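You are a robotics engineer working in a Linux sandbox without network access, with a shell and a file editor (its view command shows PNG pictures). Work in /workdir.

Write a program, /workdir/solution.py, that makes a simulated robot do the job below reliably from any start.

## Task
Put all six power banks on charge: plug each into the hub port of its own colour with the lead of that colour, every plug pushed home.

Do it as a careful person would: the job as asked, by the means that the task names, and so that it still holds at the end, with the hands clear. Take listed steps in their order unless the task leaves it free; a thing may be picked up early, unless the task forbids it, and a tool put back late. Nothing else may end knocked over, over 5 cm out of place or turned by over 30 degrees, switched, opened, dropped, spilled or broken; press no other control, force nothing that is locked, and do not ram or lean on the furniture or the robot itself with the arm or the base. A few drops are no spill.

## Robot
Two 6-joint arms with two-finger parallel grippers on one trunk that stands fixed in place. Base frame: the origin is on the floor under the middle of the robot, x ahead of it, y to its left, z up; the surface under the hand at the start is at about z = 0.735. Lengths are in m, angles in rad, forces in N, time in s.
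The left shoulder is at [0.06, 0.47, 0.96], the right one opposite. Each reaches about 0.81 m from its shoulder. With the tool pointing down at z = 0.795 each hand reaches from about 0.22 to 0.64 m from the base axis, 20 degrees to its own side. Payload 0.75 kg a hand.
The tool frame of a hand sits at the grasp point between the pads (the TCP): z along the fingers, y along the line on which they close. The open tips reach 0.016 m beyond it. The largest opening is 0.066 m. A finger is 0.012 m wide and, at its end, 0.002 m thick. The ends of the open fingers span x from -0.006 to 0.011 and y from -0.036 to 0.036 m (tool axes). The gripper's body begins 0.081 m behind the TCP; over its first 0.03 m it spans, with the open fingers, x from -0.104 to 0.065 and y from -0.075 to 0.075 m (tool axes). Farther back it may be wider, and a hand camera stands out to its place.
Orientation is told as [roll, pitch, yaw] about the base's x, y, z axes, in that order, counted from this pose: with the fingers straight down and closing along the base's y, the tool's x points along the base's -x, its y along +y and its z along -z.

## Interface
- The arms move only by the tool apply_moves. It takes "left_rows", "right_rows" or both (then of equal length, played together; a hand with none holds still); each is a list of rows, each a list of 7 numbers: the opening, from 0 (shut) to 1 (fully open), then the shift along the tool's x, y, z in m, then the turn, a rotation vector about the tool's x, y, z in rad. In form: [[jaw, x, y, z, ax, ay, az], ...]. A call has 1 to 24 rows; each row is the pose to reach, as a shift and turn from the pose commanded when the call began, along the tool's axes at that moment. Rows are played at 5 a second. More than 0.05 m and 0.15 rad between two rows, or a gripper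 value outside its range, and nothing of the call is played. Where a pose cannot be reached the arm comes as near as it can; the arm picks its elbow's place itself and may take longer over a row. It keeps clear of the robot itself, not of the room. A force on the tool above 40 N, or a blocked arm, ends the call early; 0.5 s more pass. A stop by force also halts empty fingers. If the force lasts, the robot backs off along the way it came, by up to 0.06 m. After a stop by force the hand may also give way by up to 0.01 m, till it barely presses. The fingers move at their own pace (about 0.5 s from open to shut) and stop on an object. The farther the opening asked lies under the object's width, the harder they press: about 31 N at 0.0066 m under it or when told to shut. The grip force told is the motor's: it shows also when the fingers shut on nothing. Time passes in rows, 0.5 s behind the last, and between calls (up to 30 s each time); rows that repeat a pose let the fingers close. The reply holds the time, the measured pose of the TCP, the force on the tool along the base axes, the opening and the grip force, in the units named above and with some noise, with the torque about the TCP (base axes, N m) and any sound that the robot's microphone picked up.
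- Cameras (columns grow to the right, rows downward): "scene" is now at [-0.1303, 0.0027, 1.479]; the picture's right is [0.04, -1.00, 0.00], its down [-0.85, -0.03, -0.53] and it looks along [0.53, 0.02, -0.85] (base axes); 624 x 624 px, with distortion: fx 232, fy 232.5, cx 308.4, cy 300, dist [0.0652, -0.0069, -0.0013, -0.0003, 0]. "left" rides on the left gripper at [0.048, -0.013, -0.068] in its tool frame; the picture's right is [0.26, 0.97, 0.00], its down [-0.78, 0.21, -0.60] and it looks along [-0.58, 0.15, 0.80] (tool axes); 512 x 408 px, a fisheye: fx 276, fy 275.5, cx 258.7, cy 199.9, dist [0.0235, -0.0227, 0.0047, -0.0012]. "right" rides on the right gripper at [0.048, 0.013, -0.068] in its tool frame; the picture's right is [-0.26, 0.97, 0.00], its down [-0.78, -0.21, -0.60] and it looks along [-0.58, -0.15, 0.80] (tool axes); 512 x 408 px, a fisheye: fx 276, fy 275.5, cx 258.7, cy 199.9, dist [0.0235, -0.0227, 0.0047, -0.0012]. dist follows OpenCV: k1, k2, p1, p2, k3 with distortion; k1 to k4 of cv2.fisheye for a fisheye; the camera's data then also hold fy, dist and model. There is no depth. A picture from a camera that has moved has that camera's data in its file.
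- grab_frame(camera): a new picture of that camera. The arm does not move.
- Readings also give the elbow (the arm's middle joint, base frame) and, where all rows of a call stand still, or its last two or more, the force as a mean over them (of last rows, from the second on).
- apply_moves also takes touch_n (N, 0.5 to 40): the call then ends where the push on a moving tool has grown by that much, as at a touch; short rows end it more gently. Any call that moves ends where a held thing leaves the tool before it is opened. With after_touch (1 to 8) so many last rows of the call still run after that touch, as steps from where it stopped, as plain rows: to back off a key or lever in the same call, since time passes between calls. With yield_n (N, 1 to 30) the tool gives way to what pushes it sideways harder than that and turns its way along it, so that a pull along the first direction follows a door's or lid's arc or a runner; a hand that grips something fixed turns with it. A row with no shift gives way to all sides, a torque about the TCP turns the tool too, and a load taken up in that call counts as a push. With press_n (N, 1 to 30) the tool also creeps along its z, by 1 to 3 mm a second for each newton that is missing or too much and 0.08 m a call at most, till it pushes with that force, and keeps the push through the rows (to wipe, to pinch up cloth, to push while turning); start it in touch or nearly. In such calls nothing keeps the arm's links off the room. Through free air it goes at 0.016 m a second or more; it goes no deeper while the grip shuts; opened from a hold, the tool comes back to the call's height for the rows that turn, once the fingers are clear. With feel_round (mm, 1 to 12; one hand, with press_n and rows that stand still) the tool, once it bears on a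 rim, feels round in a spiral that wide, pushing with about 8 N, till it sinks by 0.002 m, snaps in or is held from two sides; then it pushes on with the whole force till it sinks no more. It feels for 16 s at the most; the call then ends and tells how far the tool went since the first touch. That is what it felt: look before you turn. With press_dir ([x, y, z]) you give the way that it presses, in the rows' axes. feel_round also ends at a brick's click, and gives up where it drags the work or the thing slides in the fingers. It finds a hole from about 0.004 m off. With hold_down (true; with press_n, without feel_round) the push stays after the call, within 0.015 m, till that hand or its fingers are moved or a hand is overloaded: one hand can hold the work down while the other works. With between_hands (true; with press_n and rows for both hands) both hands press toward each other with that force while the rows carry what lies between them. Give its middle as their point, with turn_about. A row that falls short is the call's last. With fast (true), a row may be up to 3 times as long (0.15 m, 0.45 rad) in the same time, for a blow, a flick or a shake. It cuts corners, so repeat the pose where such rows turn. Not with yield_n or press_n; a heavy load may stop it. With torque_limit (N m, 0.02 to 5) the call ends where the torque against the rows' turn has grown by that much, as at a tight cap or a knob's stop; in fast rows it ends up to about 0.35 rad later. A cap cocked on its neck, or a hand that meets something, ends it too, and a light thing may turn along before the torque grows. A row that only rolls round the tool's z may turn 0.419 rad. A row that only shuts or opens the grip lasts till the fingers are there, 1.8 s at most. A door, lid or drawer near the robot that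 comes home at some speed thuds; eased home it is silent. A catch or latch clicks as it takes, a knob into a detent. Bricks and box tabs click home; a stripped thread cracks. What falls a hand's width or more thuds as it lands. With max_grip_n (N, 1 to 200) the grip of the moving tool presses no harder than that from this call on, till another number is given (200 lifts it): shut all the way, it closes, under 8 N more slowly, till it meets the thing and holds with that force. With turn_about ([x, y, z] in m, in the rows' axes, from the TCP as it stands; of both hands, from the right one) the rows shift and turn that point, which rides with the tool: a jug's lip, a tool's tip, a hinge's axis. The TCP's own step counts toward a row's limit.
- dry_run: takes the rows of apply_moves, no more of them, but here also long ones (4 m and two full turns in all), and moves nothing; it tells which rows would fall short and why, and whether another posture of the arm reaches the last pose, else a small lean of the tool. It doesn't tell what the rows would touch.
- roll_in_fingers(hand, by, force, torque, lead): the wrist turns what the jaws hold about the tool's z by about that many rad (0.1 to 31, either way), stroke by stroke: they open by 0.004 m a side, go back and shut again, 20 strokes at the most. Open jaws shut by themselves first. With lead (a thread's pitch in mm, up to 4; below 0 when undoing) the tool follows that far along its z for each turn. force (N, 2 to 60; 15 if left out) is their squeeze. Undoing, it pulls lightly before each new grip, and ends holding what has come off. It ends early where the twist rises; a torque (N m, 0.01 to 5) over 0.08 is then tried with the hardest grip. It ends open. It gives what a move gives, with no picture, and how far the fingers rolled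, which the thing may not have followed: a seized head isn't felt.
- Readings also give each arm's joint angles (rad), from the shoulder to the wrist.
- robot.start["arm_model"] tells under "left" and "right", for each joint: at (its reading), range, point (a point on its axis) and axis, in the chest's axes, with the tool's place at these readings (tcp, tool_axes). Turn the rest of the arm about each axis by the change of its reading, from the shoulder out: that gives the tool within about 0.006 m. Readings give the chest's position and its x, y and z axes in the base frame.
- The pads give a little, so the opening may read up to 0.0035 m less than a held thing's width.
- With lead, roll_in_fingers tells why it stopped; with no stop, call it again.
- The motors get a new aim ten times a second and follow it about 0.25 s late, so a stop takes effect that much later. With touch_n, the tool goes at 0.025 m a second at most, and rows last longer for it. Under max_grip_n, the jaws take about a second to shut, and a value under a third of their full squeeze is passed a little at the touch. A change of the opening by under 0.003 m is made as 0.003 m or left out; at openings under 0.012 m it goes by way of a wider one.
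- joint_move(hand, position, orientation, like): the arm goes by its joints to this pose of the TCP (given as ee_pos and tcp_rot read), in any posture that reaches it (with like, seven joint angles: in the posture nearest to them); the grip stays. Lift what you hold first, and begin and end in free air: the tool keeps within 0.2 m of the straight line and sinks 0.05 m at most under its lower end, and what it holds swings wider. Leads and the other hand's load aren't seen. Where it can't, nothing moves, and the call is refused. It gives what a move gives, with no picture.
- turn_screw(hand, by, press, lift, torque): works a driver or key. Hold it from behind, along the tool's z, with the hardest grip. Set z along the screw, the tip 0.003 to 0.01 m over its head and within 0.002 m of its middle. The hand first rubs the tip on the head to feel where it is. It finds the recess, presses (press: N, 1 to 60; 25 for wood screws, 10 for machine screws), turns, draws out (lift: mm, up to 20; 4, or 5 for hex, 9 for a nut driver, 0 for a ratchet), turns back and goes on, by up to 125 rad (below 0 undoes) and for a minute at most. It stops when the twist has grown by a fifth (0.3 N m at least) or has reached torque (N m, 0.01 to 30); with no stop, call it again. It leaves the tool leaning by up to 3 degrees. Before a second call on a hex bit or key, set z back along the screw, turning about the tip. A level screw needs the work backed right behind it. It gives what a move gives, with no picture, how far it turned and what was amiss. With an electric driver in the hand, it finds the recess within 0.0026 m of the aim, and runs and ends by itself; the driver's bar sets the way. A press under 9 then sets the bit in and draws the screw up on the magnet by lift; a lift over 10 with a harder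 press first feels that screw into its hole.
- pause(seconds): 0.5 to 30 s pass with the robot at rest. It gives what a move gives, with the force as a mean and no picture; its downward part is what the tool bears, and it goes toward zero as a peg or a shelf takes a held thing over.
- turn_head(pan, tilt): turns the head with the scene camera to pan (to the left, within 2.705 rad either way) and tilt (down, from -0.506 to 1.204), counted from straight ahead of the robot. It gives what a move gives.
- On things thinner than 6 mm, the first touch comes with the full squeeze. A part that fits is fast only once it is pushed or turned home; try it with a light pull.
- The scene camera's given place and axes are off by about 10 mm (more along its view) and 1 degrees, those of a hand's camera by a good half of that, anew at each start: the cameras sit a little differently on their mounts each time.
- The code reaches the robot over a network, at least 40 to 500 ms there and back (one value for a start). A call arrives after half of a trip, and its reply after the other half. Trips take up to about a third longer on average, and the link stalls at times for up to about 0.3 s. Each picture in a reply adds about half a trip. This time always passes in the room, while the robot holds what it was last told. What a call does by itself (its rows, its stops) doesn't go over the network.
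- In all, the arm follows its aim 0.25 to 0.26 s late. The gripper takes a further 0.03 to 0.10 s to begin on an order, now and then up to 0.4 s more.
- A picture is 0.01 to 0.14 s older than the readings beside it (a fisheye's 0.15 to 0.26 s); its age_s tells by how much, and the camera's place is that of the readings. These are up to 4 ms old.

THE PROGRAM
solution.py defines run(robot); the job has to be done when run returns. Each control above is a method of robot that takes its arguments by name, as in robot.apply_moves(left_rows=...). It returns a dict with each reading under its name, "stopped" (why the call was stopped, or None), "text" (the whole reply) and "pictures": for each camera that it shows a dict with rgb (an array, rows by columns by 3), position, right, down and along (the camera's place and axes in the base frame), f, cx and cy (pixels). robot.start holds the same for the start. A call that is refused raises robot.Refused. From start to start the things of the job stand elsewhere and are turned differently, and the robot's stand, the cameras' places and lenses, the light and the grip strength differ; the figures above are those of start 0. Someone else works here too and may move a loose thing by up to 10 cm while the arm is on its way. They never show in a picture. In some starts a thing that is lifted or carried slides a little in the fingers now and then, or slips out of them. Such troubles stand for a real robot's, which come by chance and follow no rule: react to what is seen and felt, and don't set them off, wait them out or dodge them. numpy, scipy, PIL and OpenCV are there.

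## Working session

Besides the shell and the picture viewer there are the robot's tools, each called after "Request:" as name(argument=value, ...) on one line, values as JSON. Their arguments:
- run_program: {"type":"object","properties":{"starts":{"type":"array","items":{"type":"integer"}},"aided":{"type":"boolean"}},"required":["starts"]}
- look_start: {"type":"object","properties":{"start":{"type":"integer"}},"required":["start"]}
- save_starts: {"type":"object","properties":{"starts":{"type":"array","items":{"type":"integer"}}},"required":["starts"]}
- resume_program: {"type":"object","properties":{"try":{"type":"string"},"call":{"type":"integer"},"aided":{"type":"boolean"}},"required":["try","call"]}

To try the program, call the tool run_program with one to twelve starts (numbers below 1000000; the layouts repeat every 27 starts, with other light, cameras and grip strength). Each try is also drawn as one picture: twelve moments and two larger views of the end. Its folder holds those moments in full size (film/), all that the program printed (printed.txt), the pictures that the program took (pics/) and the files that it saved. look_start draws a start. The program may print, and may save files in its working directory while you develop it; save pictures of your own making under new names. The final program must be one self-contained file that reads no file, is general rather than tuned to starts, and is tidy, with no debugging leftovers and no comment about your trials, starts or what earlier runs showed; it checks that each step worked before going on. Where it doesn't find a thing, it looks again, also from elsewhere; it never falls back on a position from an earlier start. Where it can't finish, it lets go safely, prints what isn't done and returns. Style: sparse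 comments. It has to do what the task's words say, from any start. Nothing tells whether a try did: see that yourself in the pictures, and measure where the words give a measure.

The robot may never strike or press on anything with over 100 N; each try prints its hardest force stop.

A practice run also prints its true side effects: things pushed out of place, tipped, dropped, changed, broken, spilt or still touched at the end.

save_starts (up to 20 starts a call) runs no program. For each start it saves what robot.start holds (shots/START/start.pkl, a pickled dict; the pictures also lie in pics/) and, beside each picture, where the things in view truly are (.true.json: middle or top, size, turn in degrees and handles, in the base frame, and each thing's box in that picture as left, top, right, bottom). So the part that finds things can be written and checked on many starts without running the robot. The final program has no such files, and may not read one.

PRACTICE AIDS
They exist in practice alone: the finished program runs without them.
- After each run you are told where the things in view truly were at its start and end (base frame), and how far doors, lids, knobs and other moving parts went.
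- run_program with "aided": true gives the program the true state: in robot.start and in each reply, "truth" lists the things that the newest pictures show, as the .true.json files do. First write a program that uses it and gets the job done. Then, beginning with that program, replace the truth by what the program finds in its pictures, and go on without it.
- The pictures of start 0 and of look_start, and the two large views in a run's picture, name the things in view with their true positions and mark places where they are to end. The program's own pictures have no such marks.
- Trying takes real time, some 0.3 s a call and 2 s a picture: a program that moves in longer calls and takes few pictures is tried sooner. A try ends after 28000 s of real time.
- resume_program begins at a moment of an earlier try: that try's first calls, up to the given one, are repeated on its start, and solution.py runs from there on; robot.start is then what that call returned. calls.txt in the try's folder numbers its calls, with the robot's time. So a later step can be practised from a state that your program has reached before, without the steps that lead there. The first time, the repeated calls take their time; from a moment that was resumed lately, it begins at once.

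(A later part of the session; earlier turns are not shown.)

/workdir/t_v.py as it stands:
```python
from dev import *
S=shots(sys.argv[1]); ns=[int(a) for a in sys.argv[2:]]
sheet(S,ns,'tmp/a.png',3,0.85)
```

```bash
cd /workdir; cat src/g_job.py | sed -n 650,950p
```

```text
        pic = shot(arm, tag, 1)
        hold = self.fit_hold(pic, arm, key, hold)
        pic.hidden |= plug_outline(pic, arm.tool @ hold, key[1], grow=1)
        S, P = self.fit_port(pic, key, S, rough)
        log('  %-5s' % tag, self.holdinfo, self.portinfo, 'hold', hold[:3, 3] * 1e3, '%.1f' % (np.arctan2(hold[2, 0], -hold[0, 0]) / DEG), 'tip', show(inv(P) @ arm.tool @ hold @ pose(BLADE[key[1]][0] * EX)))  #D
        return hold, S, P

    def stroke(self, arm, aim, axis):
        """Backs off and comes up to a commanded pose in one even move, so that the joints' friction repeats."""
        back = moved(aim, -STAND_OFF * axis)
        arm.play(steps(arm.aim, back, 0.01, 0.05) + [back] + steps(back, aim, 0.004, 1) + [aim])

    def line_up(self, arm, key, hold, S, P, offset):
        """Brings the tip of the blade into the mouth of the port, bearing only lightly on the rim if it meets that."""
        tip = pose(BLADE[key[1]][0] * EX)
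        wanted = lambda depth: P @ pose(np.r_[depth, offset]) @ inv(hold @ tip)
        lead = lambda: (arm.aim - arm.read)[:3, 3] @ P[:3, 0]
        arm.move(wanted(-0.006), step=0.004)
        free = lead()
        for k in range(9):
            hold, S, P = self.sight(arm, key, hold, S, 'al%d' % k)
            miss = untwist(inv(P @ pose(np.r_[0, offset])) @ arm.tool @ hold @ tip)
            if abs(miss[1:3]).max() < 0.0007 + 0.0001 * k and miss[0] > -0.0015 and norm(miss[3:]) < 0.05 + 0.003 * k:
                return hold, S, P
            change = gap(arm.tool, wanted(0.0005 if k else -0.0005)) * (0.7 if k else 1)
            if lead() > free + 0.0025:
                change[:3] -= max(0, change[:3] @ P[:3, 0] + lead() - free - 0.004) * P[:3, 0]
            self.stroke(arm, pose(arm.aim[:3, 3] + change[:3], rot(change[3:]) @ arm.aim[:3, :3]), P[:3, 0])
        raise Snag(f"could not line up the {name(key)}")

    def push(self, arm, key, P, depth):
        """Pushes straight in, harder while nothing gives and the plug doesn't buckle; tells the force that it stood."""
        axis, start, lag, snaps = P[:3, 0], arm.read, arm.lag, arm.snaps
        stage, gone, risen = 0, 0.0, 0.0
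        while stage < len(FORCES) and arm.snaps == snaps and depth + gone < BLADE[key[1]][0] + 0.006 and -0.003 < risen < 0.0018:
            if FORCES[stage] > 10 and depth + gone < 0.002 or -arm.force @ axis > HARDEST:
                break
            arm.lean(moved(start, (gone + 0.0005) * axis), FORCES[stage] * axis, lag)
            shift = put(arm.read, 0.013 * EZ) - put(start, 0.013 * EZ)
            log('   push %.1f' % FORCES[stage], shift @ P[:3, :3] * 1e3, 'F', arm.force @ P[:3, :3], *txt(arm))  #D
            stage += shift @ axis - gone < 0.0012
            gone, risen = shift @ axis, shift[2]
        arm.lean(moved(start, gone * axis), -axis, lag)
        return (0, *FORCES)[stage]

    def press_home(self, arm, key, hold, S, P):
        """Pushes till the plug snaps in, three times at most; tells whether it is in far enough to be let go."""
        blade, snaps, hardest = BLADE[key[1]][0], arm.snaps, 0
        depth = (inv(P) @ arm.tool @ hold)[0, 3] + blade
        try:
            for _ in range(3):
                hardest = max(hardest, self.push(arm, key, P, depth))
                if arm.snaps > snaps:
                    break
                hold, S, P = self.sight(arm, key, hold, S, 'end', True)
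                miss = untwist(inv(P) @ arm.tool @ hold @ pose(blade * EX))
                if miss[0] < 0.0011 or abs(miss[1]) > (0.0014 if miss[0] < 0.0035 else 0.003) or abs(miss[2]) > 0.003:
                    return False
                # Fingertips that reach the plug's face meet the hub before the plug is home; that takes a new grip.
                if put(inv(hold), finger_corner(0, 1, "front", TIP))[0] > -0.002 and arm.snaps == snaps:
                    return miss[0] > 0.5 * blade
                if norm(miss[3:]) > 0.06:
                    self.straighten(arm, key, hold, P)
                depth = max(miss[0], 0.0025)
            else:
                return depth > 0.6 * blade
        except Turned:
            raise
        except Snag as trouble:
            print(trouble)
            hardest = FORCES[-1] if arm.adrift else hardest
        finally:
            self.proof[key] += SURE if arm.snaps > snaps else (hardest / FORCES[-1]) ** 3
        return True

    def straighten(self, arm, key, hold, P):
        """Sets a plug that stands in its port square with it."""
        out = (inv(P) @ arm.tool @ hold)[0, 3]
        arm.move(P @ pose(out * EX) @ inv(hold), step=0.004)

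    def bear_down(self, arm, colour, spot):
        """Presses on a bank with both fingertips; tells whether they stay on it."""
        self.go(arm, moved(spot, 0.04 * EZ), 0.04)
        spot = moved(spot, bank_offset(shot(arm, 'brace'), self.station, colour))
        arm.move(moved(spot, 0.015 * EZ), moved(spot, 0.005 * EZ), jaw=0.012, step=0.008)
        lag = arm.lag
        arm.lean(arm.as_read(spot), -4 * EZ, lag)
        arm.lean(arm.read, -BRACE * EZ, lag)
        log('  brace', arm.hand, show(inv(self.station) @ spot @ pose(TIP * EZ)), gap(spot, arm.tool)[:3] * 1e3, arm.force)  #D
        return arm.tool[2, 3] > spot[2, 3] - 0.008

    @contextmanager
    def braced(self, worker, key):
        """Holds the hub down with the other hand where a push toward one of its ends would slide it round."""
        arm = self.arms[worker is self.arms[0]]
        plan = plan_brace(arm, key, self.station) if abs(port(key)[1, 3]) > MIDDLE_PORTS else None
        lift = lambda: arm.move(moved(arm.tool, 0.045 * EZ), step=0.008)
        try:
            for _ in range(2) if plan else ():
                if self.bear_down(arm, *plan):
                    break
                lift()
            yield
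        finally:
            if plan and arm.tool[2, 3] < plan[1][2, 3] + 0.02:
                lift()

    def first_sight(self, arm, key, hold):
        """Looks for the port, from other places too where the fingers hide too much of the hub."""
        for shift in ((-0.012, -0.015, 0.01), (-0.02, 0.005, 0.02), (-0.035, -0.01, 0.035)):
            with suppress(Hidden):
                return self.sight(arm, key, hold, self.station, 'entry', True)
            arm.move(stand_off(key, self.station) @ pose(shift) @ inv(hold), step=0.012)
        return self.sight(arm, key, hold, self.station, 'entry', True)

    def dock(self, arm, key, hold):
        """Puts a held plug into its port and lets go; if it won't enter, it is laid back at its berth."""
        S = self.station
        try:
            hold, S, P = self.first_sight(arm, key, hold)
            self.offered.add(key)
            arm.move(stand_off(key, S) @ inv(hold), step=0.012)
            with self.braced(arm, key):
                with suppress(Hidden):
                    hold, S, P = self.sight(arm, key, hold, S, 'down', True)
                for offset in ((0, 0), (0, 0), (0, 0.0012), (0, -0.0012)):
                    self.proof[key] = 0
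                    hold, S, P = self.line_up(arm, key, hold, S, P, np.array(offset))
                    if self.press_home(arm, key, hold, S, P):
                        return self.release(arm)
                    arm.move(stand_off(key, S) @ inv(hold), step=0.004)
            raise Snag(f"the {name(key)} did not go in")
        except Snag:
            if arm.jaw == 0 and arm.width > 0.005:
                X = S @ flat(-0.036, berth(key[0])[1] + 0.028 * (1 - 2 * key[1]), BODY[key[1]][2] / 2, 0)
                way = [stand_off(key, S), S @ port(key) @ pose(-(0.036 + port(key)[0, 3]) * EX), moved(X, 0.02 * EZ)]
                arm.move(*(T @ inv(hold) for T in way), step=0.008)
                self.lay_down(arm, key, hold, X)
            raise

    def redock(self, key, X):
        """Takes a plug that stands part of the way in its port, and pushes it home."""
        log('AGAIN', name(key))  #D
        plan = self.port_plan(key)
        X = self.confirmed(key, self.fit_seated(self.approach(key, plan, X), key)[0])
        arm, hold = plan.arm, self.pick(key, plan, X)
        try:
            with self.braced(arm, key):
                hold, S, P = self.sight(arm, key, hold, self.station, 'again', True)
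                self.straighten(arm, key, hold, P)
                self.press_home(arm, key, *self.sight(arm, key, hold, S, 'again'))
        finally:
            self.release(arm)
        self.inspect(key, arm)

    def port_plan(self, key):
        options = [(dock_effort(arm, key, usual_hold(key[1], tilt), self.room(key)) + (tilt - 0.45) ** 2, arm, tilt) for arm in self.arms for tilt in TILTS]
        cost, arm, tilt = min(options, key=lambda option: option[0])
        return Plan(cost, arm, tilt, False, None, True)

    def inspect(self, key, arm=None):
        """Looks at a port and notes whether its plug is home; tells the plug's pose if it is only part of the way in."""
        plan, X, looks = self.port_plan(key), None, 3 * (self.proof[key] >= SURE)
        views = [(0, 0, 0.075 - 0.03 * key[1]), (-0.045 * key[1], 0.008, 0.06 - 0.015 * key[1]), (0, 0.012, 0.04), (0, -0.012, 0.04), (0, 0, 0.02)]
        for view in [None] * bool(arm) + views:
            if view:
                arm, at = plan.arm, self.station @ port(key) @ pose(view)
                self.travel(arm, grip_pose(at, key[1], plan.tilt), 0.04, key)
            else:
                arm.open_to(0.04)
            fit, off = self.fit_seated(shot(arm, 'seat'), key)
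            if fit.share > 0.55 and fit.count > 12:
                if looks and off[0, 3] > -0.002 and norm(rotvec(off)) < 0.09:
                    self.home.add(key)
                    self.offered.discard(key)
                    return None
                X, looks = fit.pose, looks - 1
                if looks < 1:
                    break
        self.home.discard(key)
        (self.offered.discard if X is None else self.offered.add)(key)
        self.guess[key] = put(self.station, (-0.05, port(key)[1, 3], 0))[:2]
        self.proof[key] = min(self.proof[key], SURE - 1)
        return X

    # ------------------------------------------------------------ the whole

    def bring(self, key, plan, again=False):
        """Takes a plug from the table to its port, or to a place on the way."""
        log('PLAN', name(key), 'cost %.2f' % plan.cost, plan.arm.hand, plan.tilt, plan.turned, 'dock' if plan.docks else show(inv(self.station) @ plan.goal), 'from', show(inv(self.station) @ self.seen[key].pose))  #D
        self.last = key  #D
        self.fails[key] += not again
        before = self.seen[key].pose
        pic = self.approach(key, plan, before)
        self.hide_plugs(pic, self.station, self.room().plugs, 0.004)
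        X = self.confirmed(key, refind_plug(pic, key, before))
        if on_side(X) != on_side(before) or askew(X) and plan.docks and not again:
            self.seen[key] = self.seen[key]._replace(pose=X)
            plan = None if again else self.plan(key)
            if plan is None:
                raise Snag(f"found no grip on the {name(key)} as it lies")
            return self.bring(key, plan, True)
        back = min((0.7, 0.55, 0.4, 0.82), key=lambda back: crowding(pic, key, X, back) + 0.03 * abs(back - 0.7))
        hold = self.pick(key, plan, X, back)
        self.tips[key] += on_side(X)
        self.carry(key, plan, hold)
        self.fails[key] = 0
        if plan.docks:
            self.dock(plan.arm, key, hold)
            self.inspect(key, plan.arm)
        else:
            self.lay_down(plan.arm, key, hold, plan.goal)
            self.laid[key].append(plan.goal)

    def begin(self, colour):
        """Clears a loose lead's lane, brings the lead to its berth, or from there plugs in its first end; tells whether it found a way."""
        view = self.study(colour, lambda: self.berthed(colour))
        for other in self.in_lane(colour):
            log('NOTE', COLOURS[other], 'is in the lane of', COLOURS[colour])  #D
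            if self.shift(other, *self.study(other)):
                return True
        key = self.loose(colour)[0]
        direct = self.neat(colour) and self.fails[key] < 2 and plan_direct(self.arms, key, self.seen[key].pose, self.room())
        if direct and self.berthed(colour):
            self.bring(key, direct)
            return True
        arrived = any(self.off_berth(colour, self.seen[end].pose) < 0.12 for end in self.fresh & {key, mate(key)})
        if arrived and self.landings[colour] > 1 + (self.tips[key] + self.tips[mate(key)]) // 2:
            return False
        log('   lies', *[show(inv(self.station) @ self.seen[k].pose) + ' %.2f' % self.seen[k].crowd for k in self.loose(colour) if k in self.fresh])  #D
        return self.shift(colour, *view, direct)

    def step(self, colour):
        """Brings a lead a step nearer to being plugged in."""
        if self.unsure:
            self.find_station()
        for key in ((colour, WIDE), (colour, NARROW)):
            doubt = self.fails[mate(key)] if key in self.home else key in self.proof and key not in self.seen
            X = self.inspect(key) if doubt or key in self.offered else None
            if X is not None:
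                self.last = key  #D
                return self.redock(key, X)
        if colour in self.unplugged() and self.moves[colour] < MOVES and self.begin(colour):
            return
        if self.loose(colour):
            self.locate(self.loose(colour))
            keys = self.loose(colour)
            for key in keys:
                plan = self.plan(key) if key in self.fresh and self.fails[key] % 3 < 2 else None
                if plan:
                    return self.bring(key, plan)
            key = keys[self.tries[colour] % len(keys)]
            self.last = key  #D
            self.fails[key] += 1
            self.tug(key)

    def attempt(self, action, *args):
        try:
            action(*args)
            return True
        except (Snag, self.robot.Refused) as trouble:
            print(f"{trouble}; trying again")
            self.unsure |= isinstance(trouble, Hidden)
            self.recover()
            return False

    def set_up(self):
        for arm in self.arms:
            arm.move(self.rest_pose(arm))
        for arm in self.arms:
            if arm.mount is None:
                self.calibrate(arm)
        self.find_station()
        self.find_edge()
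        self.survey()

    def check(self, keys):
        for key in sorted(keys):
            any(self.attempt(self.inspect, key) for _ in range(2))

    def work(self):
        if not any(self.attempt(self.set_up) for _ in range(3)):
            return
        while self.queue():
            while self.queue():
                colour = self.queue()[0]
                self.tries[colour] += 1
                done = self.attempt(self.step, colour)
                self.snags[colour] = 0 if done else self.snags[colour] + 1
                if done: log('HOME' if self.last in self.home else 'STEP', name(self.last), CALLS[0])  #D
                if sum(self.tries.values()) > len(self.home) + LIMIT[0]: return  #D
                if self.hooked or not done and colour not in self.unplugged():
                    self.check(key for key in self.home if abs(key[0] - colour) == 1)
                self.hooked = False
            self.check(self.home)
            log('CHECKED', len(self.home), CALLS[0])  #D

    def finish(self):
        self.recover()
        for arm in self.arms:
            self.attempt(self.go, arm, self.rest_pose(arm), FULL)
```

```bash
cd /workdir; ls runs | tail -15; ls runs/050_start157; awk '/\[6[0-9][0-9]\]/{f=1} f' runs/050_start157/printed.txt | cut -c1-220 | sed -n 1,130p
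```

```text
049_start147
049_start148
049_start149
050_start150
050_start151
050_start152
050_start153
050_start155
050_start156
050_start157
050_start158
050_start164
050_start165
050_start166
050_start171
calls.txt
film
film.png
pics
plays.pkl
printed.txt
shots.pkl
solution.py
[601]   saw narrow white plug 0.78 [ 510.1 -414.6] 35
   saw wide white plug 0.55 [ 486.6 -380.9] 35
   saw wide white plug 0.60 [ 485.  -381.3] 35
[603]   saw narrow white plug 0.78 [ 509.  -414.3] 35
   saw wide white plug 0.44 [ 486.5 -380.8] 30
[605]   saw narrow white plug 0.23 [ 247.1 -580.8] 70
[607]   saw narrow white plug 0.83 [ 508.  -414.2] 35
   saw wide white plug 0.43 [ 458.1 -396.9] -145
   saw wide white plug 0.39 [ 486.5 -379.7] 30
[609]   saw wide white plug 0.36 [ 488.5 -379.7] 30
   saw narrow white plug 0.51 [ 508.8 -414. ] 35
[611]   saw narrow white plug 0.81 [ 510.6 -414.6] 35
   saw wide white plug 0.51 [ 484.  -382.3] 35
   saw wide white plug 0.51 [ 486.8 -380.5] 35
[613]   saw wide white plug 0.36 [ 487.5 -380.4] 30
   saw wide white plug 0.40 [ 484.9 -381.8] 30
[615][617]   saw narrow white plug 0.82 [ 508.2 -414.4] 35
   saw wide white plug 0.54 [ 483.7 -381.5] 30
   saw wide white plug 0.45 [ 485.5 -380.7] 30
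[619]   saw narrow white plug 0.67 [ 508.4 -413.8] 35
   saw wide white plug 0.38 [ 487.5 -380.3] 30
[621]   saw narrow white plug 0.69 [ 510.2 -414.6] 35
   saw wide white plug 0.38 [ 488.8 -379.7] 35
   saw narrow white plug 0.39 [ 481.3 -387.1] 30
[623]   saw narrow white plug 0.72 [ 508.8 -414.1] 35
   saw wide white plug 0.37 [ 486.1 -376.8] 40
   saw wide white plug 0.41 [ 483.1 -381. ] 35
[625][627]   saw narrow white plug 0.74 [ 508.2 -414.4] 35
   saw wide white plug 0.33 [ 487.1 -379.7] 30
   saw wide white plug 0.37 [ 456.8 -397.1] -150
[629]   saw wide white plug 0.37 [ 487.8 -378.7] 35
   saw narrow white plug 0.61 [ 509.8 -413.6] 35
[631]   saw wide white plug 0.37 [ 487.7 -377.7] 40
   saw wide white plug 0.35 [ 461.1 -397.9] -145
[633]   saw wide white plug 0.33 [ 488.5 -380.4] 30
   saw wide white plug 0.46 [ 509.3 -412.6] 35
   lies [  48.8 -285.2    4. ] [ 0.   0.  33.7] 0.00
[635]   saw wide white plug 0.35 [ 488.7 -379.4] 30
   saw narrow white plug 0.49 [ 508.  -414.1] 35
[637]   saw narrow white plug 0.81 [ 508.  -414.9] 35
   saw wide white plug 0.35 [ 486.7 -380.2] 30
   saw wide white plug 0.35 [ 478.7 -383. ] 35
PLAN narrow white plug cost 0.18 right 0.35 False dock from [  48.6 -285.7    4. ] [ 0.   0.  33.7]
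[639] mid 0.90 55 [ 507.2 -413.5  741.3] [-2.1  1.2 36. ]
[641] near 0.82 46 [ 507.2 -413.5  740.7] [-2.3  2.1 35.1] 0.7
 down [-1.9  0.1 -0.9] [-2.4 -1.3  3.5]
[645] open 0.82 45 [-17.7  -1.   21.3] [  -0.6 -158.    -1.2] width 0.0109
 carried [-6.3 -4.5  0.3] 0.0109
[648]  entry p 39 0.95 s 105 0.87 hold [-17.7   0.2  21.8] 21.2 tip [-92.4   2.2   7.4] [ 0.6 -0.8  0.2]
[651]  brace left [ 90.  126.   86.4] [ 57.4 135.7 -17.7] [-1.2 -2.6  2.6] [ 3.2 -2.8 21.5]
[655]  down  p 36 0.88 s 92 0.83 hold [-17.8   0.1  21.3] 19.8 tip [-19.8  -1.9  -0.5] [-0.2 -1.  -0.1]
[657]  al0   p 34 0.83 s 94 0.86 hold [-17.7   0.1  21.5] 20.5 tip [-7.  -0.6  0.9] [-0.2  0.7 -0. ]
[659]  al1   p 32 0.78 s 91 0.89 hold [-17.7   0.1  21.3] 20.3 tip [-0.9  1.2  0.4] [ 0.2 -0.3  0.1]
[661]  al2   p 33 0.80 s 92 0.91 hold [-17.8   0.1  20.8] 19.7 tip [-0.7 -0.2  0.2] [-0.1 -0.3 -0.3]
   push 1.5 [1.5 1.2 0. ] F [-9.6 -2.5  3.7]
   push 1.5 [ 1.5  1.2 -0.1] F [-9.  -2.1  3.7]
   push 4.0 [ 1.7  1.1 -0. ] F [-13.8  -3.2   4.4]
   push 7.0 [ 3.1  0.9 -0.1] F [-14.3  -2.5   3.6]
   push 7.0 [ 3.3  1.  -0.2] F [-18.3  -3.9   4.1]
   push 9.5 [ 3.5  0.9 -0. ] F [-21.5  -4.4   2.6]
   push 12.0 [7.  0.3 0.1] F [-19.9  -3.1   0.9] heard: snap
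[674]  seat s 102 0.87 p 48 0.92 [-0.   0.   0.2] [-0.3  1.  -0.7]
HOME narrow white plug 674
[677]   saw wide white plug 0.46 [ 422.5 -362.7] -100
[679]   saw wide white plug 0.30 [ 417.2 -371.7] -90
[681]   saw wide white plug 0.60 [ 421.9 -365.8] -95
[683]   saw wide white plug 0.27 [ 429.8 -378.8] -75
PLAN wide white plug cost 1.50 right 0.35 True [ -40. -240.    4.] [  0.    0.  -57.3] from [ -37.2 -234.9    4. ] [ -0.   -0.  -96.3]
[685] mid 0.90 72 [ 420.4 -362.   741.5] [  2.7   3.2 -98.2]
[687] near 0.67 56 [ 419.4 -362.4  742.3] [  3.1   2.5 -99.6] 0.7
 down [-2.1  0.  -0.9] [-6.7 -0.3  5.3]
[692] open 0.72 58 [18.6 -2.1  8. ] [-177.3   -0.4   25.5] width 0.0148
 carried [-6.  -0.8  2.6] 0.0148
STEP wide white plug 698
[700]   saw wide white plug 0.28 [ 404.1 -380.5] -120
[702][704]   saw wide white plug 0.44 [ 404.4 -374.5] -110
[706]   saw wide white plug 0.49 [ 409.4 -375.1] -100
[708]   saw wide white plug 0.24 [ 401. -385.] -125
[710][712]   saw wide white plug 0.33 [ 699.  -764.2] 180
[714][716][718][720][722]  cord from mate 9 [[0.027, -0.152, 0.072], [0.002, -0.154, 0.071]]
could not follow the white cord; trying again
[724]  seat s 133 0.91 p 52 1.00 [-0.1 -0.2 -0. ] [ 0.1  0.5 -0.4]
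[726]  seat s 110 0.91 p 51 1.00 [ 0.2 -0.3  0.1] [0.2 0.  0.2]
[728]  seat s 77 0.95 p 45 0.85 [0.2 0.  0.2] [-0.3  0.6 -0.2]
[730]   saw wide white plug 0.32 [ 410.9 -382.3] -95
[732][734]   saw wide white plug 0.25 [ 411.8 -382.1] -95
   saw wide white plug 0.35 [ 220.  -523.2] 70
   saw wide white plug 0.23 [ 240.7 -523.1] 45
   saw wide white plug 0.14 [ 282.8 -290.1] -100
[736][738]   saw wide white plug 0.33 [ 706.6 -765. ] 180
[740][742][744][746][748]  cord from mate 11 [[0.028, -0.156, 0.073], [0.003, -0.155, 0.073], [-0.022, -0.154, 0.072]]
could not follow the white cord; trying again
[750]  seat s 126 0.91 p 52 0.98 [-0.1 -0.  -0.1] [0.1 0.1 0.1]
[752]  seat s 98 0.90 p 50 1.00 [ 0.5 -0.4  0.1] [ 0.  -0.5  0.1]
[754]  seat s 77 0.96 p 46 0.87 [0.1 0.  0.2] [-0.2 -0.2 -0.4]
[756]   saw wide white plug 0.44 [ 410.7 -381.5] -95
   saw wide white plug 0.49 [ 408.5 -373.5] -105
[758]   saw wide white plug 0.36 [ 411.1 -380.3] -85
   saw wide white plug 0.19 [ 330.7 -267.5] -95
   saw wide white plug 0.20 [ 331.6 -206.2] 100
   saw wide white plug 0.21 [ 326.5 -322.7] -85
[760]   saw wide white plug 0.24 [ 400.  -384.9] -125
[762]   saw wide white plug 0.27 [ 412.6 -382.3] -105
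   saw wide white plug 0.33 [ 435.6 -244. ] 90
[764]   saw wide white plug 0.45 [ 406.2 -375.9] -105
[766][768]   saw wide white plug 0.32 [ 729.3 -765.8] -5
[770][772][774][776][778]  cord from mate 8 [[0.021, -0.157, 0.069], [-0.004, -0.156, 0.069]]
could not follow the white cord; trying again
[780]  seat s 130 0.91 p 52 1.00 [-0.1 -0.1 -0. ] [-0.   0.8 -0.2]
[782]  seat s 100 0.94 p 47 0.92 [ 0.6 -0.3  0. ] [-0.1 -0.2  0.6]
[784]  seat s 80 0.95 p 45 0.85 [ 0.2 -0.1  0.2] [-0.1  0.4 -0.4]
[786]   saw wide white plug 0.40 [ 410.7 -381.3] -95
   saw wide white plug 0.07 [ 359.8 -311.7] 45
   saw wide white plug 0.14 [ 356.3 -343.1] -120
[788]   saw wide white plug 0.44 [ 404.7 -379.3] -105
[790]   saw wide white plug 0.26 [ 401.  -384.9] -125
[792]   saw wide white plug 0.20 [ 413.2 -382.1] -105
[794]   saw wide white plug 0.27 [ 239.1 -526.6] 15
   saw wide white plug 0.38 [ 217.2 -522.7] 75
   saw wide white plug 0.33 [ 411.8 -381. ] -90
   saw wide white plug 0.14 [ 273.2 -301.5] 105
   saw wide white plug 0.13 [ 281.  -297.8] -100
[796][798]   saw wide white plug 0.35 [ 705.4 -764.2] 180
[800][802][804][806][808]  cord from mate 9 [[0.024, -0.154, 0.07], [-0.001, -0.155, 0.067]]
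found no grip on the white cord; trying again
[810]  seat s 132 0.90 p 52 1.00 [-0.1 -0.3 -0. ] [-0.   0.4 -0.5]
[812]  seat s 98 0.89 p 50 1.00 [ 0.3 -0.5  0.1] [ 0. -0. -0.]
[814]  seat s 84 0.95 p 47 0.89 [0.1 0.  0.2] [-0.2  0.2 -0.1]
[816]   saw wide white plug 0.26 [ 414.3 -387.2] -80
[818]   saw wide white plug 0.24 [ 413.  -382.1] -105
```

```bash
cd /workdir; python3 t_v.py 050_start157 601 607 637 681 685 700 704 706 718
```

```text
(no output)
```

View /workdir/tmp/a.png

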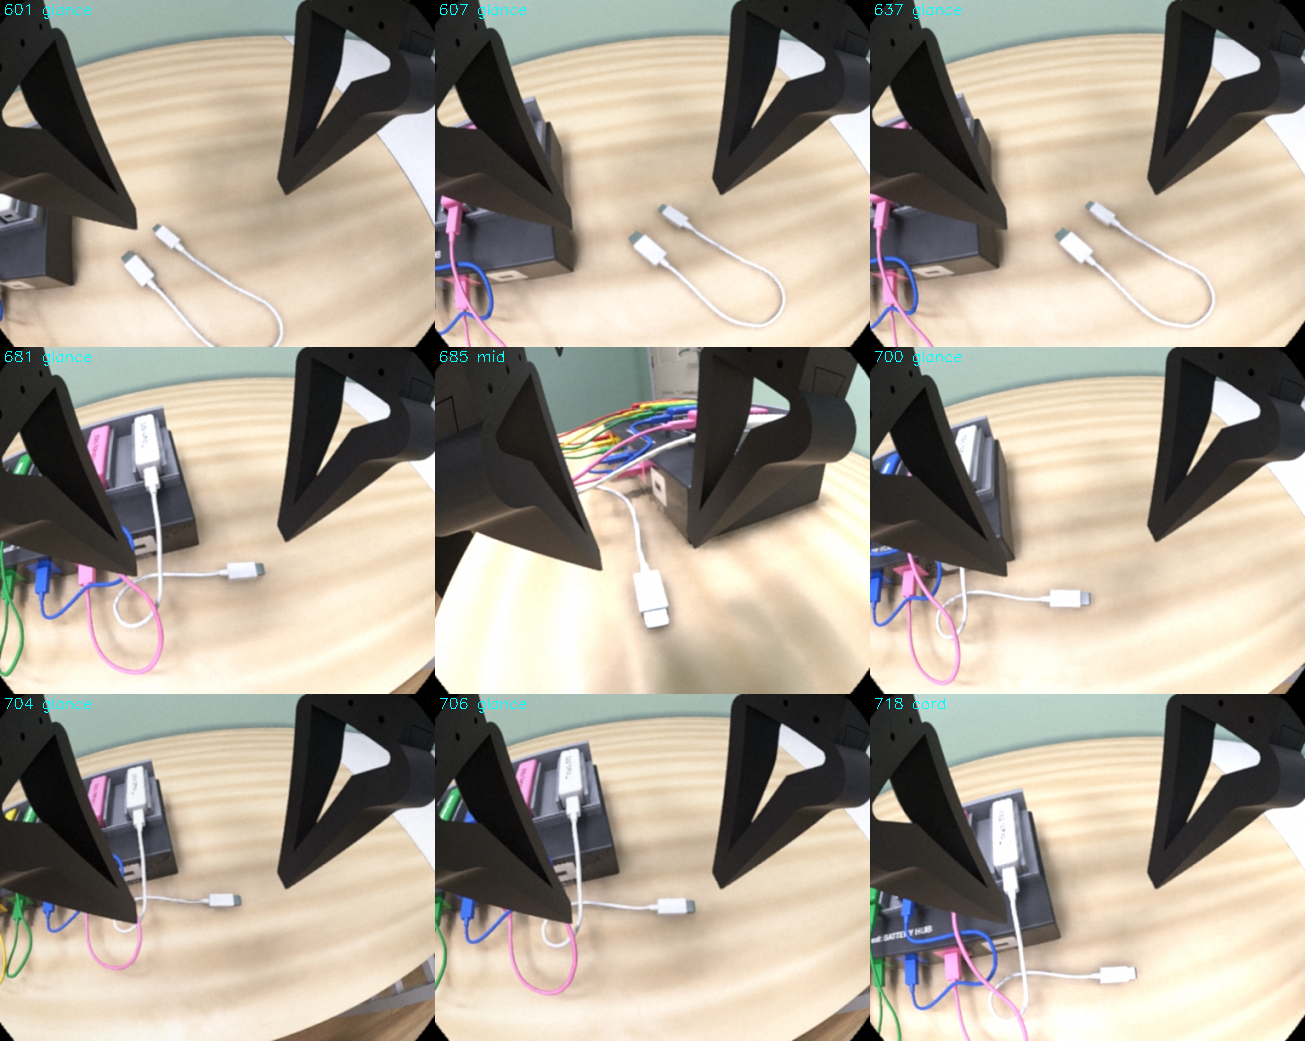

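```bash
cd /workdir; cat src/a_base.py src/c_tplug.py; cat dev.py
```

```text
"""Puts six power banks on charge: each lead's wide plug into the hub, its narrow plug into the bank."""
from collections import Counter, namedtuple
from contextlib import contextmanager, suppress
from itertools import product

import cv2
import numpy as np
from scipy.ndimage import gaussian_filter1d, map_coordinates
from scipy.spatial import KDTree
from scipy.spatial.transform import Rotation

DEG = np.pi / 180
TABLE = 0.735
COLOURS = ("red", "yellow", "green", "blue", "pink", "white")
WHITE = 5
DOWN = np.diag([-1.0, 1.0, -1.0])
EX, EY, EZ = np.eye(3)


# ---------------------------------------------------------------- geometry

def pose(p=(0, 0, 0), R=None):
    T = np.eye(4)
    T[:3, 3] = p
    if R is not None:
        T[:3, :3] = R
    return T


def rot(v):
    return cv2.Rodrigues(np.array(v, float))[0]


def rotvec(R):
    return Rotation.from_matrix(R[:3, :3]).as_rotvec()


def inv(T):
    return pose(-T[:3, :3].T @ T[:3, 3], T[:3, :3].T)


def put(T, X):
    return np.asarray(X, float) @ T[:3, :3].T + T[:3, 3]


def twist(x):
    return pose(x[:3], rot(x[3:6]))


def untwist(T):
    return np.r_[T[:3, 3], rotvec(T)]


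def flat(x, y, z, yaw):
    return pose((x, y, z), rot((0, 0, yaw)))


def moved(T, by):
    return pose(T[:3, 3] + by, T[:3, :3])


def heading(T):
    return np.arctan2(T[1, 0], T[0, 0])


def corners(lo, hi):
    return np.array([(x, y, z) for x in (lo[0], hi[0]) for y in (lo[1], hi[1]) for z in (lo[2], hi[2])])


def wrap(a):
    return (a + np.pi) % (2 * np.pi) - np.pi


def norm(v):
    return float(np.linalg.norm(v))


def ramp(v, lo, hi):
    return np.clip((v - lo) / (hi - lo), 0, 1)


# ---------------------------------------------------------------- pictures

class Picture:
    def __init__(self, data):
        self.rgb = np.asarray(data["rgb"]).astype(np.float32)
        self.h, self.w = self.rgb.shape[:2]
        self.f = np.array([data["f"], data.get("fy", data["f"])])
        self.c = np.array([data["cx"], data["cy"]])
        self.k = np.r_[np.asarray(data.get("dist", ()), float), np.zeros(5)][:5]
        self.fisheye = data.get("model") == "fisheye"
        u, _, v = np.linalg.svd(np.array([data["right"], data["down"], data["along"]], float).T)
        self.told = pose(data["position"], u @ v)
        self.cam = self.told
        self.hidden = np.zeros((self.h, self.w), bool)
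        self._maps = None

    def project(self, X):
        """Pixels of points given in the camera's axes."""
        k = self.k
        if self.fisheye:
            r = np.hypot(X[..., 0], X[..., 1]) + 1e-12
            t = np.arctan2(r, X[..., 2])
            s = np.minimum(t * t, 2.0)
            xy = X[..., :2] * (t * (1 + s * (k[0] + s * (k[1] + s * (k[2] + s * k[3])))) / r)[..., None]
        else:
            z = np.maximum(X[..., 2], 1e-3)
            a, b = X[..., 0] / z, X[..., 1] / z
            s = np.minimum(a * a + b * b, 5.0)
            g = 1 + s * (k[0] + s * (k[1] + s * k[4]))
            xy = np.stack([a * g + 2 * k[2] * a * b + k[3] * (s + 2 * a * a),
                           b * g + k[2] * (s + 2 * b * b) + 2 * k[3] * a * b], -1)
        return xy * self.f + self.c

    def pixels(self, X):
        return self.project(put(inv(self.cam), X))

    def inside(self, uv, margin=2):
        ok = (uv > margin).all(-1) & (uv[..., 0] < self.w - 1 - margin) & (uv[..., 1] < self.h - 1 - margin)
        if self.fisheye:
            ok &= np.linalg.norm(uv - self.c, axis=-1) < 0.555 * self.w - margin
        return ok

    def lookup(self, image, uv):
        u = np.clip(np.rint(uv[..., 0]).astype(int), 0, self.w - 1)
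        v = np.clip(np.rint(uv[..., 1]).astype(int), 0, self.h - 1)
        return image[..., v, u]

    def outline(self, corners, grow=0):
        """The pixels that a convex body covers."""
        t = np.linspace(0, 1, 9)[:, None, None, None]
        P = put(inv(self.cam), (corners[:, None] * t + corners[None] * (1 - t)).reshape(-1, 3))
        mask = np.zeros((self.h, self.w), np.uint8)
        P = P[P[:, 2] > 0.002]
        if len(P):
            cv2.fillConvexPoly(mask, cv2.convexHull(np.rint(8 * self.project(P)).astype(np.int32)), 1, shift=3)
        return cv2.dilate(mask, cv2.getStructuringElement(cv2.MORPH_ELLIPSE, (2 * grow + 1,) * 2)) > 0

    def sees(self, uv, margin=2):
        return self.inside(uv, margin) & ~self.lookup(self.hidden, uv)

    @property
    def maps(self):
        """How much each pixel looks like each colour, judged against the table's wood."""
        if self._maps is None:
            rgb = cv2.GaussianBlur(self.rgb, (0, 0), 0.7)
            log = np.log(rgb + 8)
            a, b = log[..., 0] - log[..., 1], log[..., 2] - log[..., 1]
            wood = (a > 0.02) & (a < 0.3) & (b < -0.08) & (b > -0.4) & (rgb[..., 1] > 110)
            if wood.sum() > 200:
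                wood &= rgb[..., 1] >= np.percentile(rgb[..., 1][wood], 40)
                a0, b0, blue = np.median(a[wood]), np.median(b[wood]), np.median(rgb[..., 2][wood])
            else:
                a0, b0, blue = 0.14, -0.21, 150.0
            a, b = a - a0, b - b0
            hue, strength = np.degrees(np.arctan2(b, a)), np.hypot(a, b)
            lit = ramp(rgb.max(-1), 35, 55)
            maps = [ramp(abs((hue - mid + 180) % 360 - 180), half + 8, half) * ramp(strength, lo, 1.6 * lo) * lit
                    for mid, half, lo in ((3, 14, 0.3), (-90, 20, 0.28), (-155, 20, 0.25), (123, 17, 0.36), (48, 18, 0.2))]
            # In bright light, yellow's red and green are both clipped.
            maps[1] = np.maximum(maps[1], ramp(rgb[..., 1], 244, 250) * ramp(b, -0.06, -0.12))
            table = ((abs(a) < 0.1) & (b < 0.06) & (b > -0.15) & (rgb[..., 2] > 0.3 * blue)).astype(np.float32)
            shade = (cv2.blur(table * rgb[..., 2], (41, 41)) + 0.1 * blue) / (cv2.blur(table, (41, 41)) + 0.1)
            fringe = cv2.dilate(maps[COLOURS.index("blue")], np.ones((5, 5)))
            maps.append(ramp(b, 0.09, 0.15) * ramp(strength, 0.5, 0.4) * ramp(a, 0.08, 0.02)
                        * ramp(rgb[..., 2] / np.minimum(shade, blue), 0.62, 0.87) * (1 - fringe))
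            self._maps = np.array(maps, np.float32)
        return self._maps

    def clutter(self):
        """Where cords or plugs lie; white counts only near sharp edges, which glare doesn't have."""
        contrast = cv2.morphologyEx(cv2.GaussianBlur(self.rgb[..., 2], (0, 0), 1), cv2.MORPH_GRADIENT, np.ones((5, 5)))
        return np.maximum(self.maps[:WHITE].max(0), self.maps[WHITE] * (contrast > 12))

    def from_above(self, image, xs, ys, z):
        """The image as it falls on a level plane; rows follow x and columns y."""
        X, Y = np.meshgrid(xs, ys, indexing="ij")
        uv = self.pixels(np.stack([X, Y, np.full_like(X, z)], -1)).astype(np.float32)
        return cv2.remap(image, uv[..., 0], uv[..., 1], cv2.INTER_LINEAR), self.sees(uv)


# ---------------------------------------------------------------- the plugs
# A plug's frame: in the middle of the face that the blade stands on, x along the blade, z out of a broad side.

WIDE, NARROW = 0, 1
BODY = np.array([(0.028, 0.016, 0.008), (0.024, 0.012, 0.008)])
BLADE = np.array([(0.0088, 0.0124, 0.0044), (0.0064, 0.0084, 0.0025)])
BOOT = [0.008, 0.0032, 0.00225]
ROUND = 0.0012
PLUG_TINTS = np.r_[TINTS[:WHITE], [[-0.5, 0.1, 1.2]]]


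def name(key):
    return f"{('wide', 'narrow')[key[1]]} {COLOURS[key[0]]} plug"


def mate(key):
    return key[0], 1 - key[1]


def port(key):
    colour, kind = key
    return pose((0, PORT_Y[colour], PORT_Z) if kind == WIDE else (BANK_X, BANK_Y[colour], BANK_Z))


def plug_edges(kind, colour, M, lit=False, bare=True):
    eye, E, tint = inv(M)[:3, 3], Edges(), PLUG_TINTS[colour]
    body, blade = BODY[kind], BLADE[kind]
    E.add_box(eye, body * (-1, -0.5, -0.5), body * (0, 0.5, 0.5), ROUND, 0.0015, tint, 1, lit=lit)
    if bare:
        E.add_box(eye, blade * (0, -0.5, -0.5), blade * (1, 0.5, 0.5), 0.0003, 0.0015, (0, 0, 0), 2)
    for side in (1, -1):
        out = side * np.cross(EX, eye) / (norm(eye[1:]) + 1e-9)
        E.add(-(body[0] + 0.001) * EX + BOOT[1] * out, -(body[0] + BOOT[0]) * EX + BOOT[2] * out, 6, out, tint * (not lit), 3)
    E = E.array()
    # Drop points that lie in front of another part of the plug, or behind it.
    ray = E[:, :3] - eye
    line = E[:, None, :3] + (ray / np.linalg.norm(ray, axis=1, keepdims=True))[:, None] * np.linspace(-0.03, 0.03, 61)[:, None]
    x, y, z = line[..., 0], abs(line[..., 1]), abs(line[..., 2])
    pad = 0.0006
    in_body = ((x < pad) & (x > -body[0] - pad) & (y < body[1] / 2 + pad) & (z < body[2] / 2 + pad)).any(1)
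    in_boot = ((x < -body[0]) & (x > -body[0] - 2 * BOOT[0]) & (np.hypot(y, z) < BOOT[1] + pad)).any(1)
    return E[np.where(E[:, 12] == 1, ~in_boot, ~in_body)]


def lying(x, y, yaw, kind, edgewise=False):
    """A plug on the table, flat or on its side, with the middle of its body at x, y."""
    return flat(x, y, TABLE + BODY[kind][2 - edgewise] / 2, yaw) @ twist((BODY[kind][0] / 2, 0, 0, edgewise * np.pi / 2, 0, 0))


def on_side(X):
    return bool(abs(X[2, 1]) > 0.8)


def askew(X):
    return bool(abs(X[2, 1]) > 0.35)


def righted(X):
    """A plug's frame, rolled so that z comes out of the side that lies uppermost."""
    return X @ pose(R=rot(-np.pi / 2 * round(np.arctan2(X[2, 1], X[2, 2]) / np.pi * 2 if on_side(X) else 2 * (X[2, 2] < 0)) * EX))


def girth(X, kind):
    return BODY[kind][1 + on_side(X)]


def plug_probes(kind, colour, M, gap):
    """Points that must show the plug's colour (+1) and points that must not (-1), with weights."""
    E = plug_edges(kind, colour, M)
    rim = E[E[:, 12] != 2]
    core = [(-t * BODY[kind][0], 0, 0) for t in (0.3, 0.5, 0.7)] + [(-BODY[kind][0] - t * BOOT[0], 0, 0) for t in (0.3, 0.6, 0.9, 1.2)]
    on, off = np.r_[rim[:, :3] - gap * rim[:, 6:9], np.repeat(core, 3, 0)], rim[:, :3] + gap * rim[:, 6:9]
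    return np.r_[on, off], np.r_[np.full(len(on), 1 / len(on)), np.full(len(off), -1 / len(off))]


def colour_score(pic, image, P, weights):
    uv = pic.pixels(P)
    shade = cv2.remap(image, uv[..., 0].astype(np.float32), uv[..., 1].astype(np.float32), cv2.INTER_LINEAR)
    return np.where(pic.sees(uv), shade, 0.5 - 0.15 * np.sign(weights)) @ weights


def nudged(pic, key, X):
    """A plug's pose, shifted along the table to where its colour fits it best."""
    P, weights = plug_probes(key[1], key[0], inv(pic.cam) @ X, 0.001)
    grid = np.array([(a, b, 0) for a, b in product(np.linspace(-0.008, 0.008, 17), repeat=2)])
    scores = colour_score(pic, pic.maps[key[0]], put(X, P) + grid[:, None], weights) - 5 * np.linalg.norm(grid, axis=1)
    return moved(X, grid[scores.argmax()])


def thick_spots(pic, colour, centre, radius):
    """Places on the table where the colour lies thicker than a cord."""
    cell = 0.001
    xs, ys = (np.arange(c - radius, c + radius, cell) for c in centre[:2])
    top, seen = pic.from_above(pic.maps[colour], xs, ys, TABLE + 0.005)
    top = top * seen
    fill = cv2.GaussianBlur(cv2.blur(top, (11, 11)), (0, 0), 3)
    broad = cv2.dilate(cv2.blur(top, (35, 35)), np.ones((25, 25))) > 0.9
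    spots = []
    for i, j in sorted(np.argwhere((fill > 0.45) & ~broad & (fill == cv2.dilate(fill, np.ones((15, 15))))), key=lambda p: -fill[p[0], p[1]]):
        spot = np.array([xs[i], ys[j]])
        if all(norm(spot - other) > 0.012 for other in spots):
            spots.append(spot)
    return spots[:5]


def plug_guess(pic, colour, kind, spot):
    """The score and the pose on the table that best explain the colour near a spot."""
    def tried(x, y, yaw, span, edgewise):
        X = lying(x, y, yaw, kind, edgewise)
        P, weights = plug_probes(kind, colour, inv(pic.cam) @ X, 0.0013)
        grid = np.array([(a, b, 0) for a in np.linspace(-span, span, 7) for b in np.linspace(-span, span, 7)])
        scores = colour_score(pic, pic.maps[colour], put(X, P) + grid[:, None], weights) - 0.13 * edgewise
        k = scores.argmax()
        return scores[k], x + grid[k, 0], y + grid[k, 1], yaw, edgewise

    def best(edgewise):
        rough = sorted((tried(*spot, yaw, 0.0048, edgewise) for yaw in np.arange(0, 360, 15) * DEG), reverse=True)
        return max(tried(x, y, yaw + d * DEG, 0.0018, edgewise) for _, x, y, yaw, _ in rough[:3] for d in (-5, 0, 5))

    level = best(False)
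    score, x, y, yaw, edgewise = level if level[0] > 0.85 else max(level, best(True))
    return score, lying(x, y, yaw, kind, edgewise)


def fit_plug(pic, key, X, sigma, starts=(), seated=False):
    """The best fit from each of the starts, and from a little nearer and farther along the line of sight."""
    colour, kind = key
    views = [(pic, pic.cam, lambda M: plug_edges(kind, colour, M, colour == WHITE, not seated))]
    pivot = X if seated else X @ pose(-0.6 * BODY[kind][0] * EX)
    fit = lambda start: Fit(views, X, pivot, np.array(sigma), (5, 3, 2, 1.5), start=start, groups=3, grow=0.25)
    best = max(map(fit, starts or [X]), key=lambda fit: fit.merit)
    ray = best.pose[:3, 3] - pic.cam[:3, 3]
    others = [fit(pose(t * ray) @ best.pose) for t in (-0.04, 0.04)] if best.share < 0.9 else []
    return max([best] + others, key=lambda fit: fit.merit)


def refind_plug(pic, key, X):
    """The fit of a plug on the table near the pose X; its cord may hold it rolled."""
    colour, kind = key
    guesses = [X] + [plug_guess(pic, colour, kind, at)[1] for at in thick_spots(pic, colour, put(X, -0.012 * EX), 0.035)]
    guesses = [lying(*put(G, -BODY[kind][0] / 2 * EX)[:2], heading(G), kind) for G in guesses if abs(wrap(heading(G) - heading(X))) < 0.3]
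    merit = lambda fit: fit.merit
    level = max((fit_plug(pic, key, G, (0.004, 0.004, 0.006, 0.05, 0.07, 0.08), [G @ pose(-t * EX) for t in (0, 0.004, 0.008)]) for G in guesses), key=merit)
    if level.share > 0.85:
        return level
    rolls = [twist((x, 0, 0.003, roll, 0, 0)) for x in (0, -0.004) for roll in (-1.1, -0.7, -0.35, 0.35, 0.7, 1.1, 1.57)]
    rolled = max((fit_plug(pic, key, G, (0.004, 0.004, 0.006, 0.7, 0.12, 0.1), [G @ roll for roll in rolls]) for G in guesses), key=merit)
    return rolled if rolled.merit > level.merit + 6 else level
import glob,pickle,json,sys,os
src=''.join(open(f).read() for f in sorted(glob.glob('/workdir/src/*.py')))
open('/workdir/tmp/all.py','w').write(src)
exec(compile(src,'/workdir/tmp/all.py','exec'))
def loadpic(path):
    d=json.load(open(path.replace('.png','.json'))); d['rgb']=cv2.imread(path)[:,:,::-1].copy(); return Picture(d)
from mont import mont
np.set_printoptions(suppress=True,linewidth=200,precision=3)
def topic(d):
    p=Picture(dict(rgb=d['rgb'],f=d['lens'][0][0],fy=d['lens'][0][1],cx=d['lens'][1][0],cy=d['lens'][1][1],dist=d['lens'][2],model='fisheye',position=d['cam'][:3,3],right=d['cam'][:3,0],down=d['cam'][:3,1],along=d['cam'][:3,2]))
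    if d.get('mount') is not None: p.hidden=finger_shadow(p,d['mount'],d['width'],2)
    return p
def log(*a): print(*a)
def show(T): return '%s %s'%(T[:3,3]*1e3,rotvec(T)/DEG)
def shots(run):
    if isinstance(run,int): run=sorted(glob.glob('/workdir/runs/%03d_*'%run))[0]
    elif not run.startswith('/'): run=sorted(glob.glob('/workdir/runs/'+run+'*'))[0]
    L=pickle.load(open(run+'/shots.pkl','rb')); out={}
    F=sorted([f for f in glob.glob(run+'/pics/*.png') if 'scene' not in f],key=lambda f:int(os.path.basename(f).split('_')[0]))[-len(L):]
    for d,f in zip(L,F):
        assert d['hand'] in os.path.basename(f)
        d['file']=f; out[d['n']]=d
    return out
def getpic(d):
    if 'rgb' not in d: d['rgb']=cv2.imread(d['file'])[:,:,::-1].copy()
    return topic(d)

def sheet(S,ns,out,cols=3,scale=0.8,crop=None,over=None):
    ims=[]
    for n in ns:
        d=S[n]; p=getpic(d); im=d['rgb'].copy()
        if over: im=over(d,p,im)
        im=np.ascontiguousarray(im[::-1,::-1])
        if crop: im=im[crop[1]:crop[3],crop[0]:crop[2]]
        im=cv2.resize(np.ascontiguousarray(im),None,fx=scale,fy=scale,interpolation=cv2.INTER_CUBIC if scale>1 else cv2.INTER_AREA)
        cv2.putText(im,'%d %s'%(n,d['tag']),(3,14),0,0.5,(0,255,255),1); ims.append(im)
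    mont(ims,out,cols,1.0,flip=False)
```

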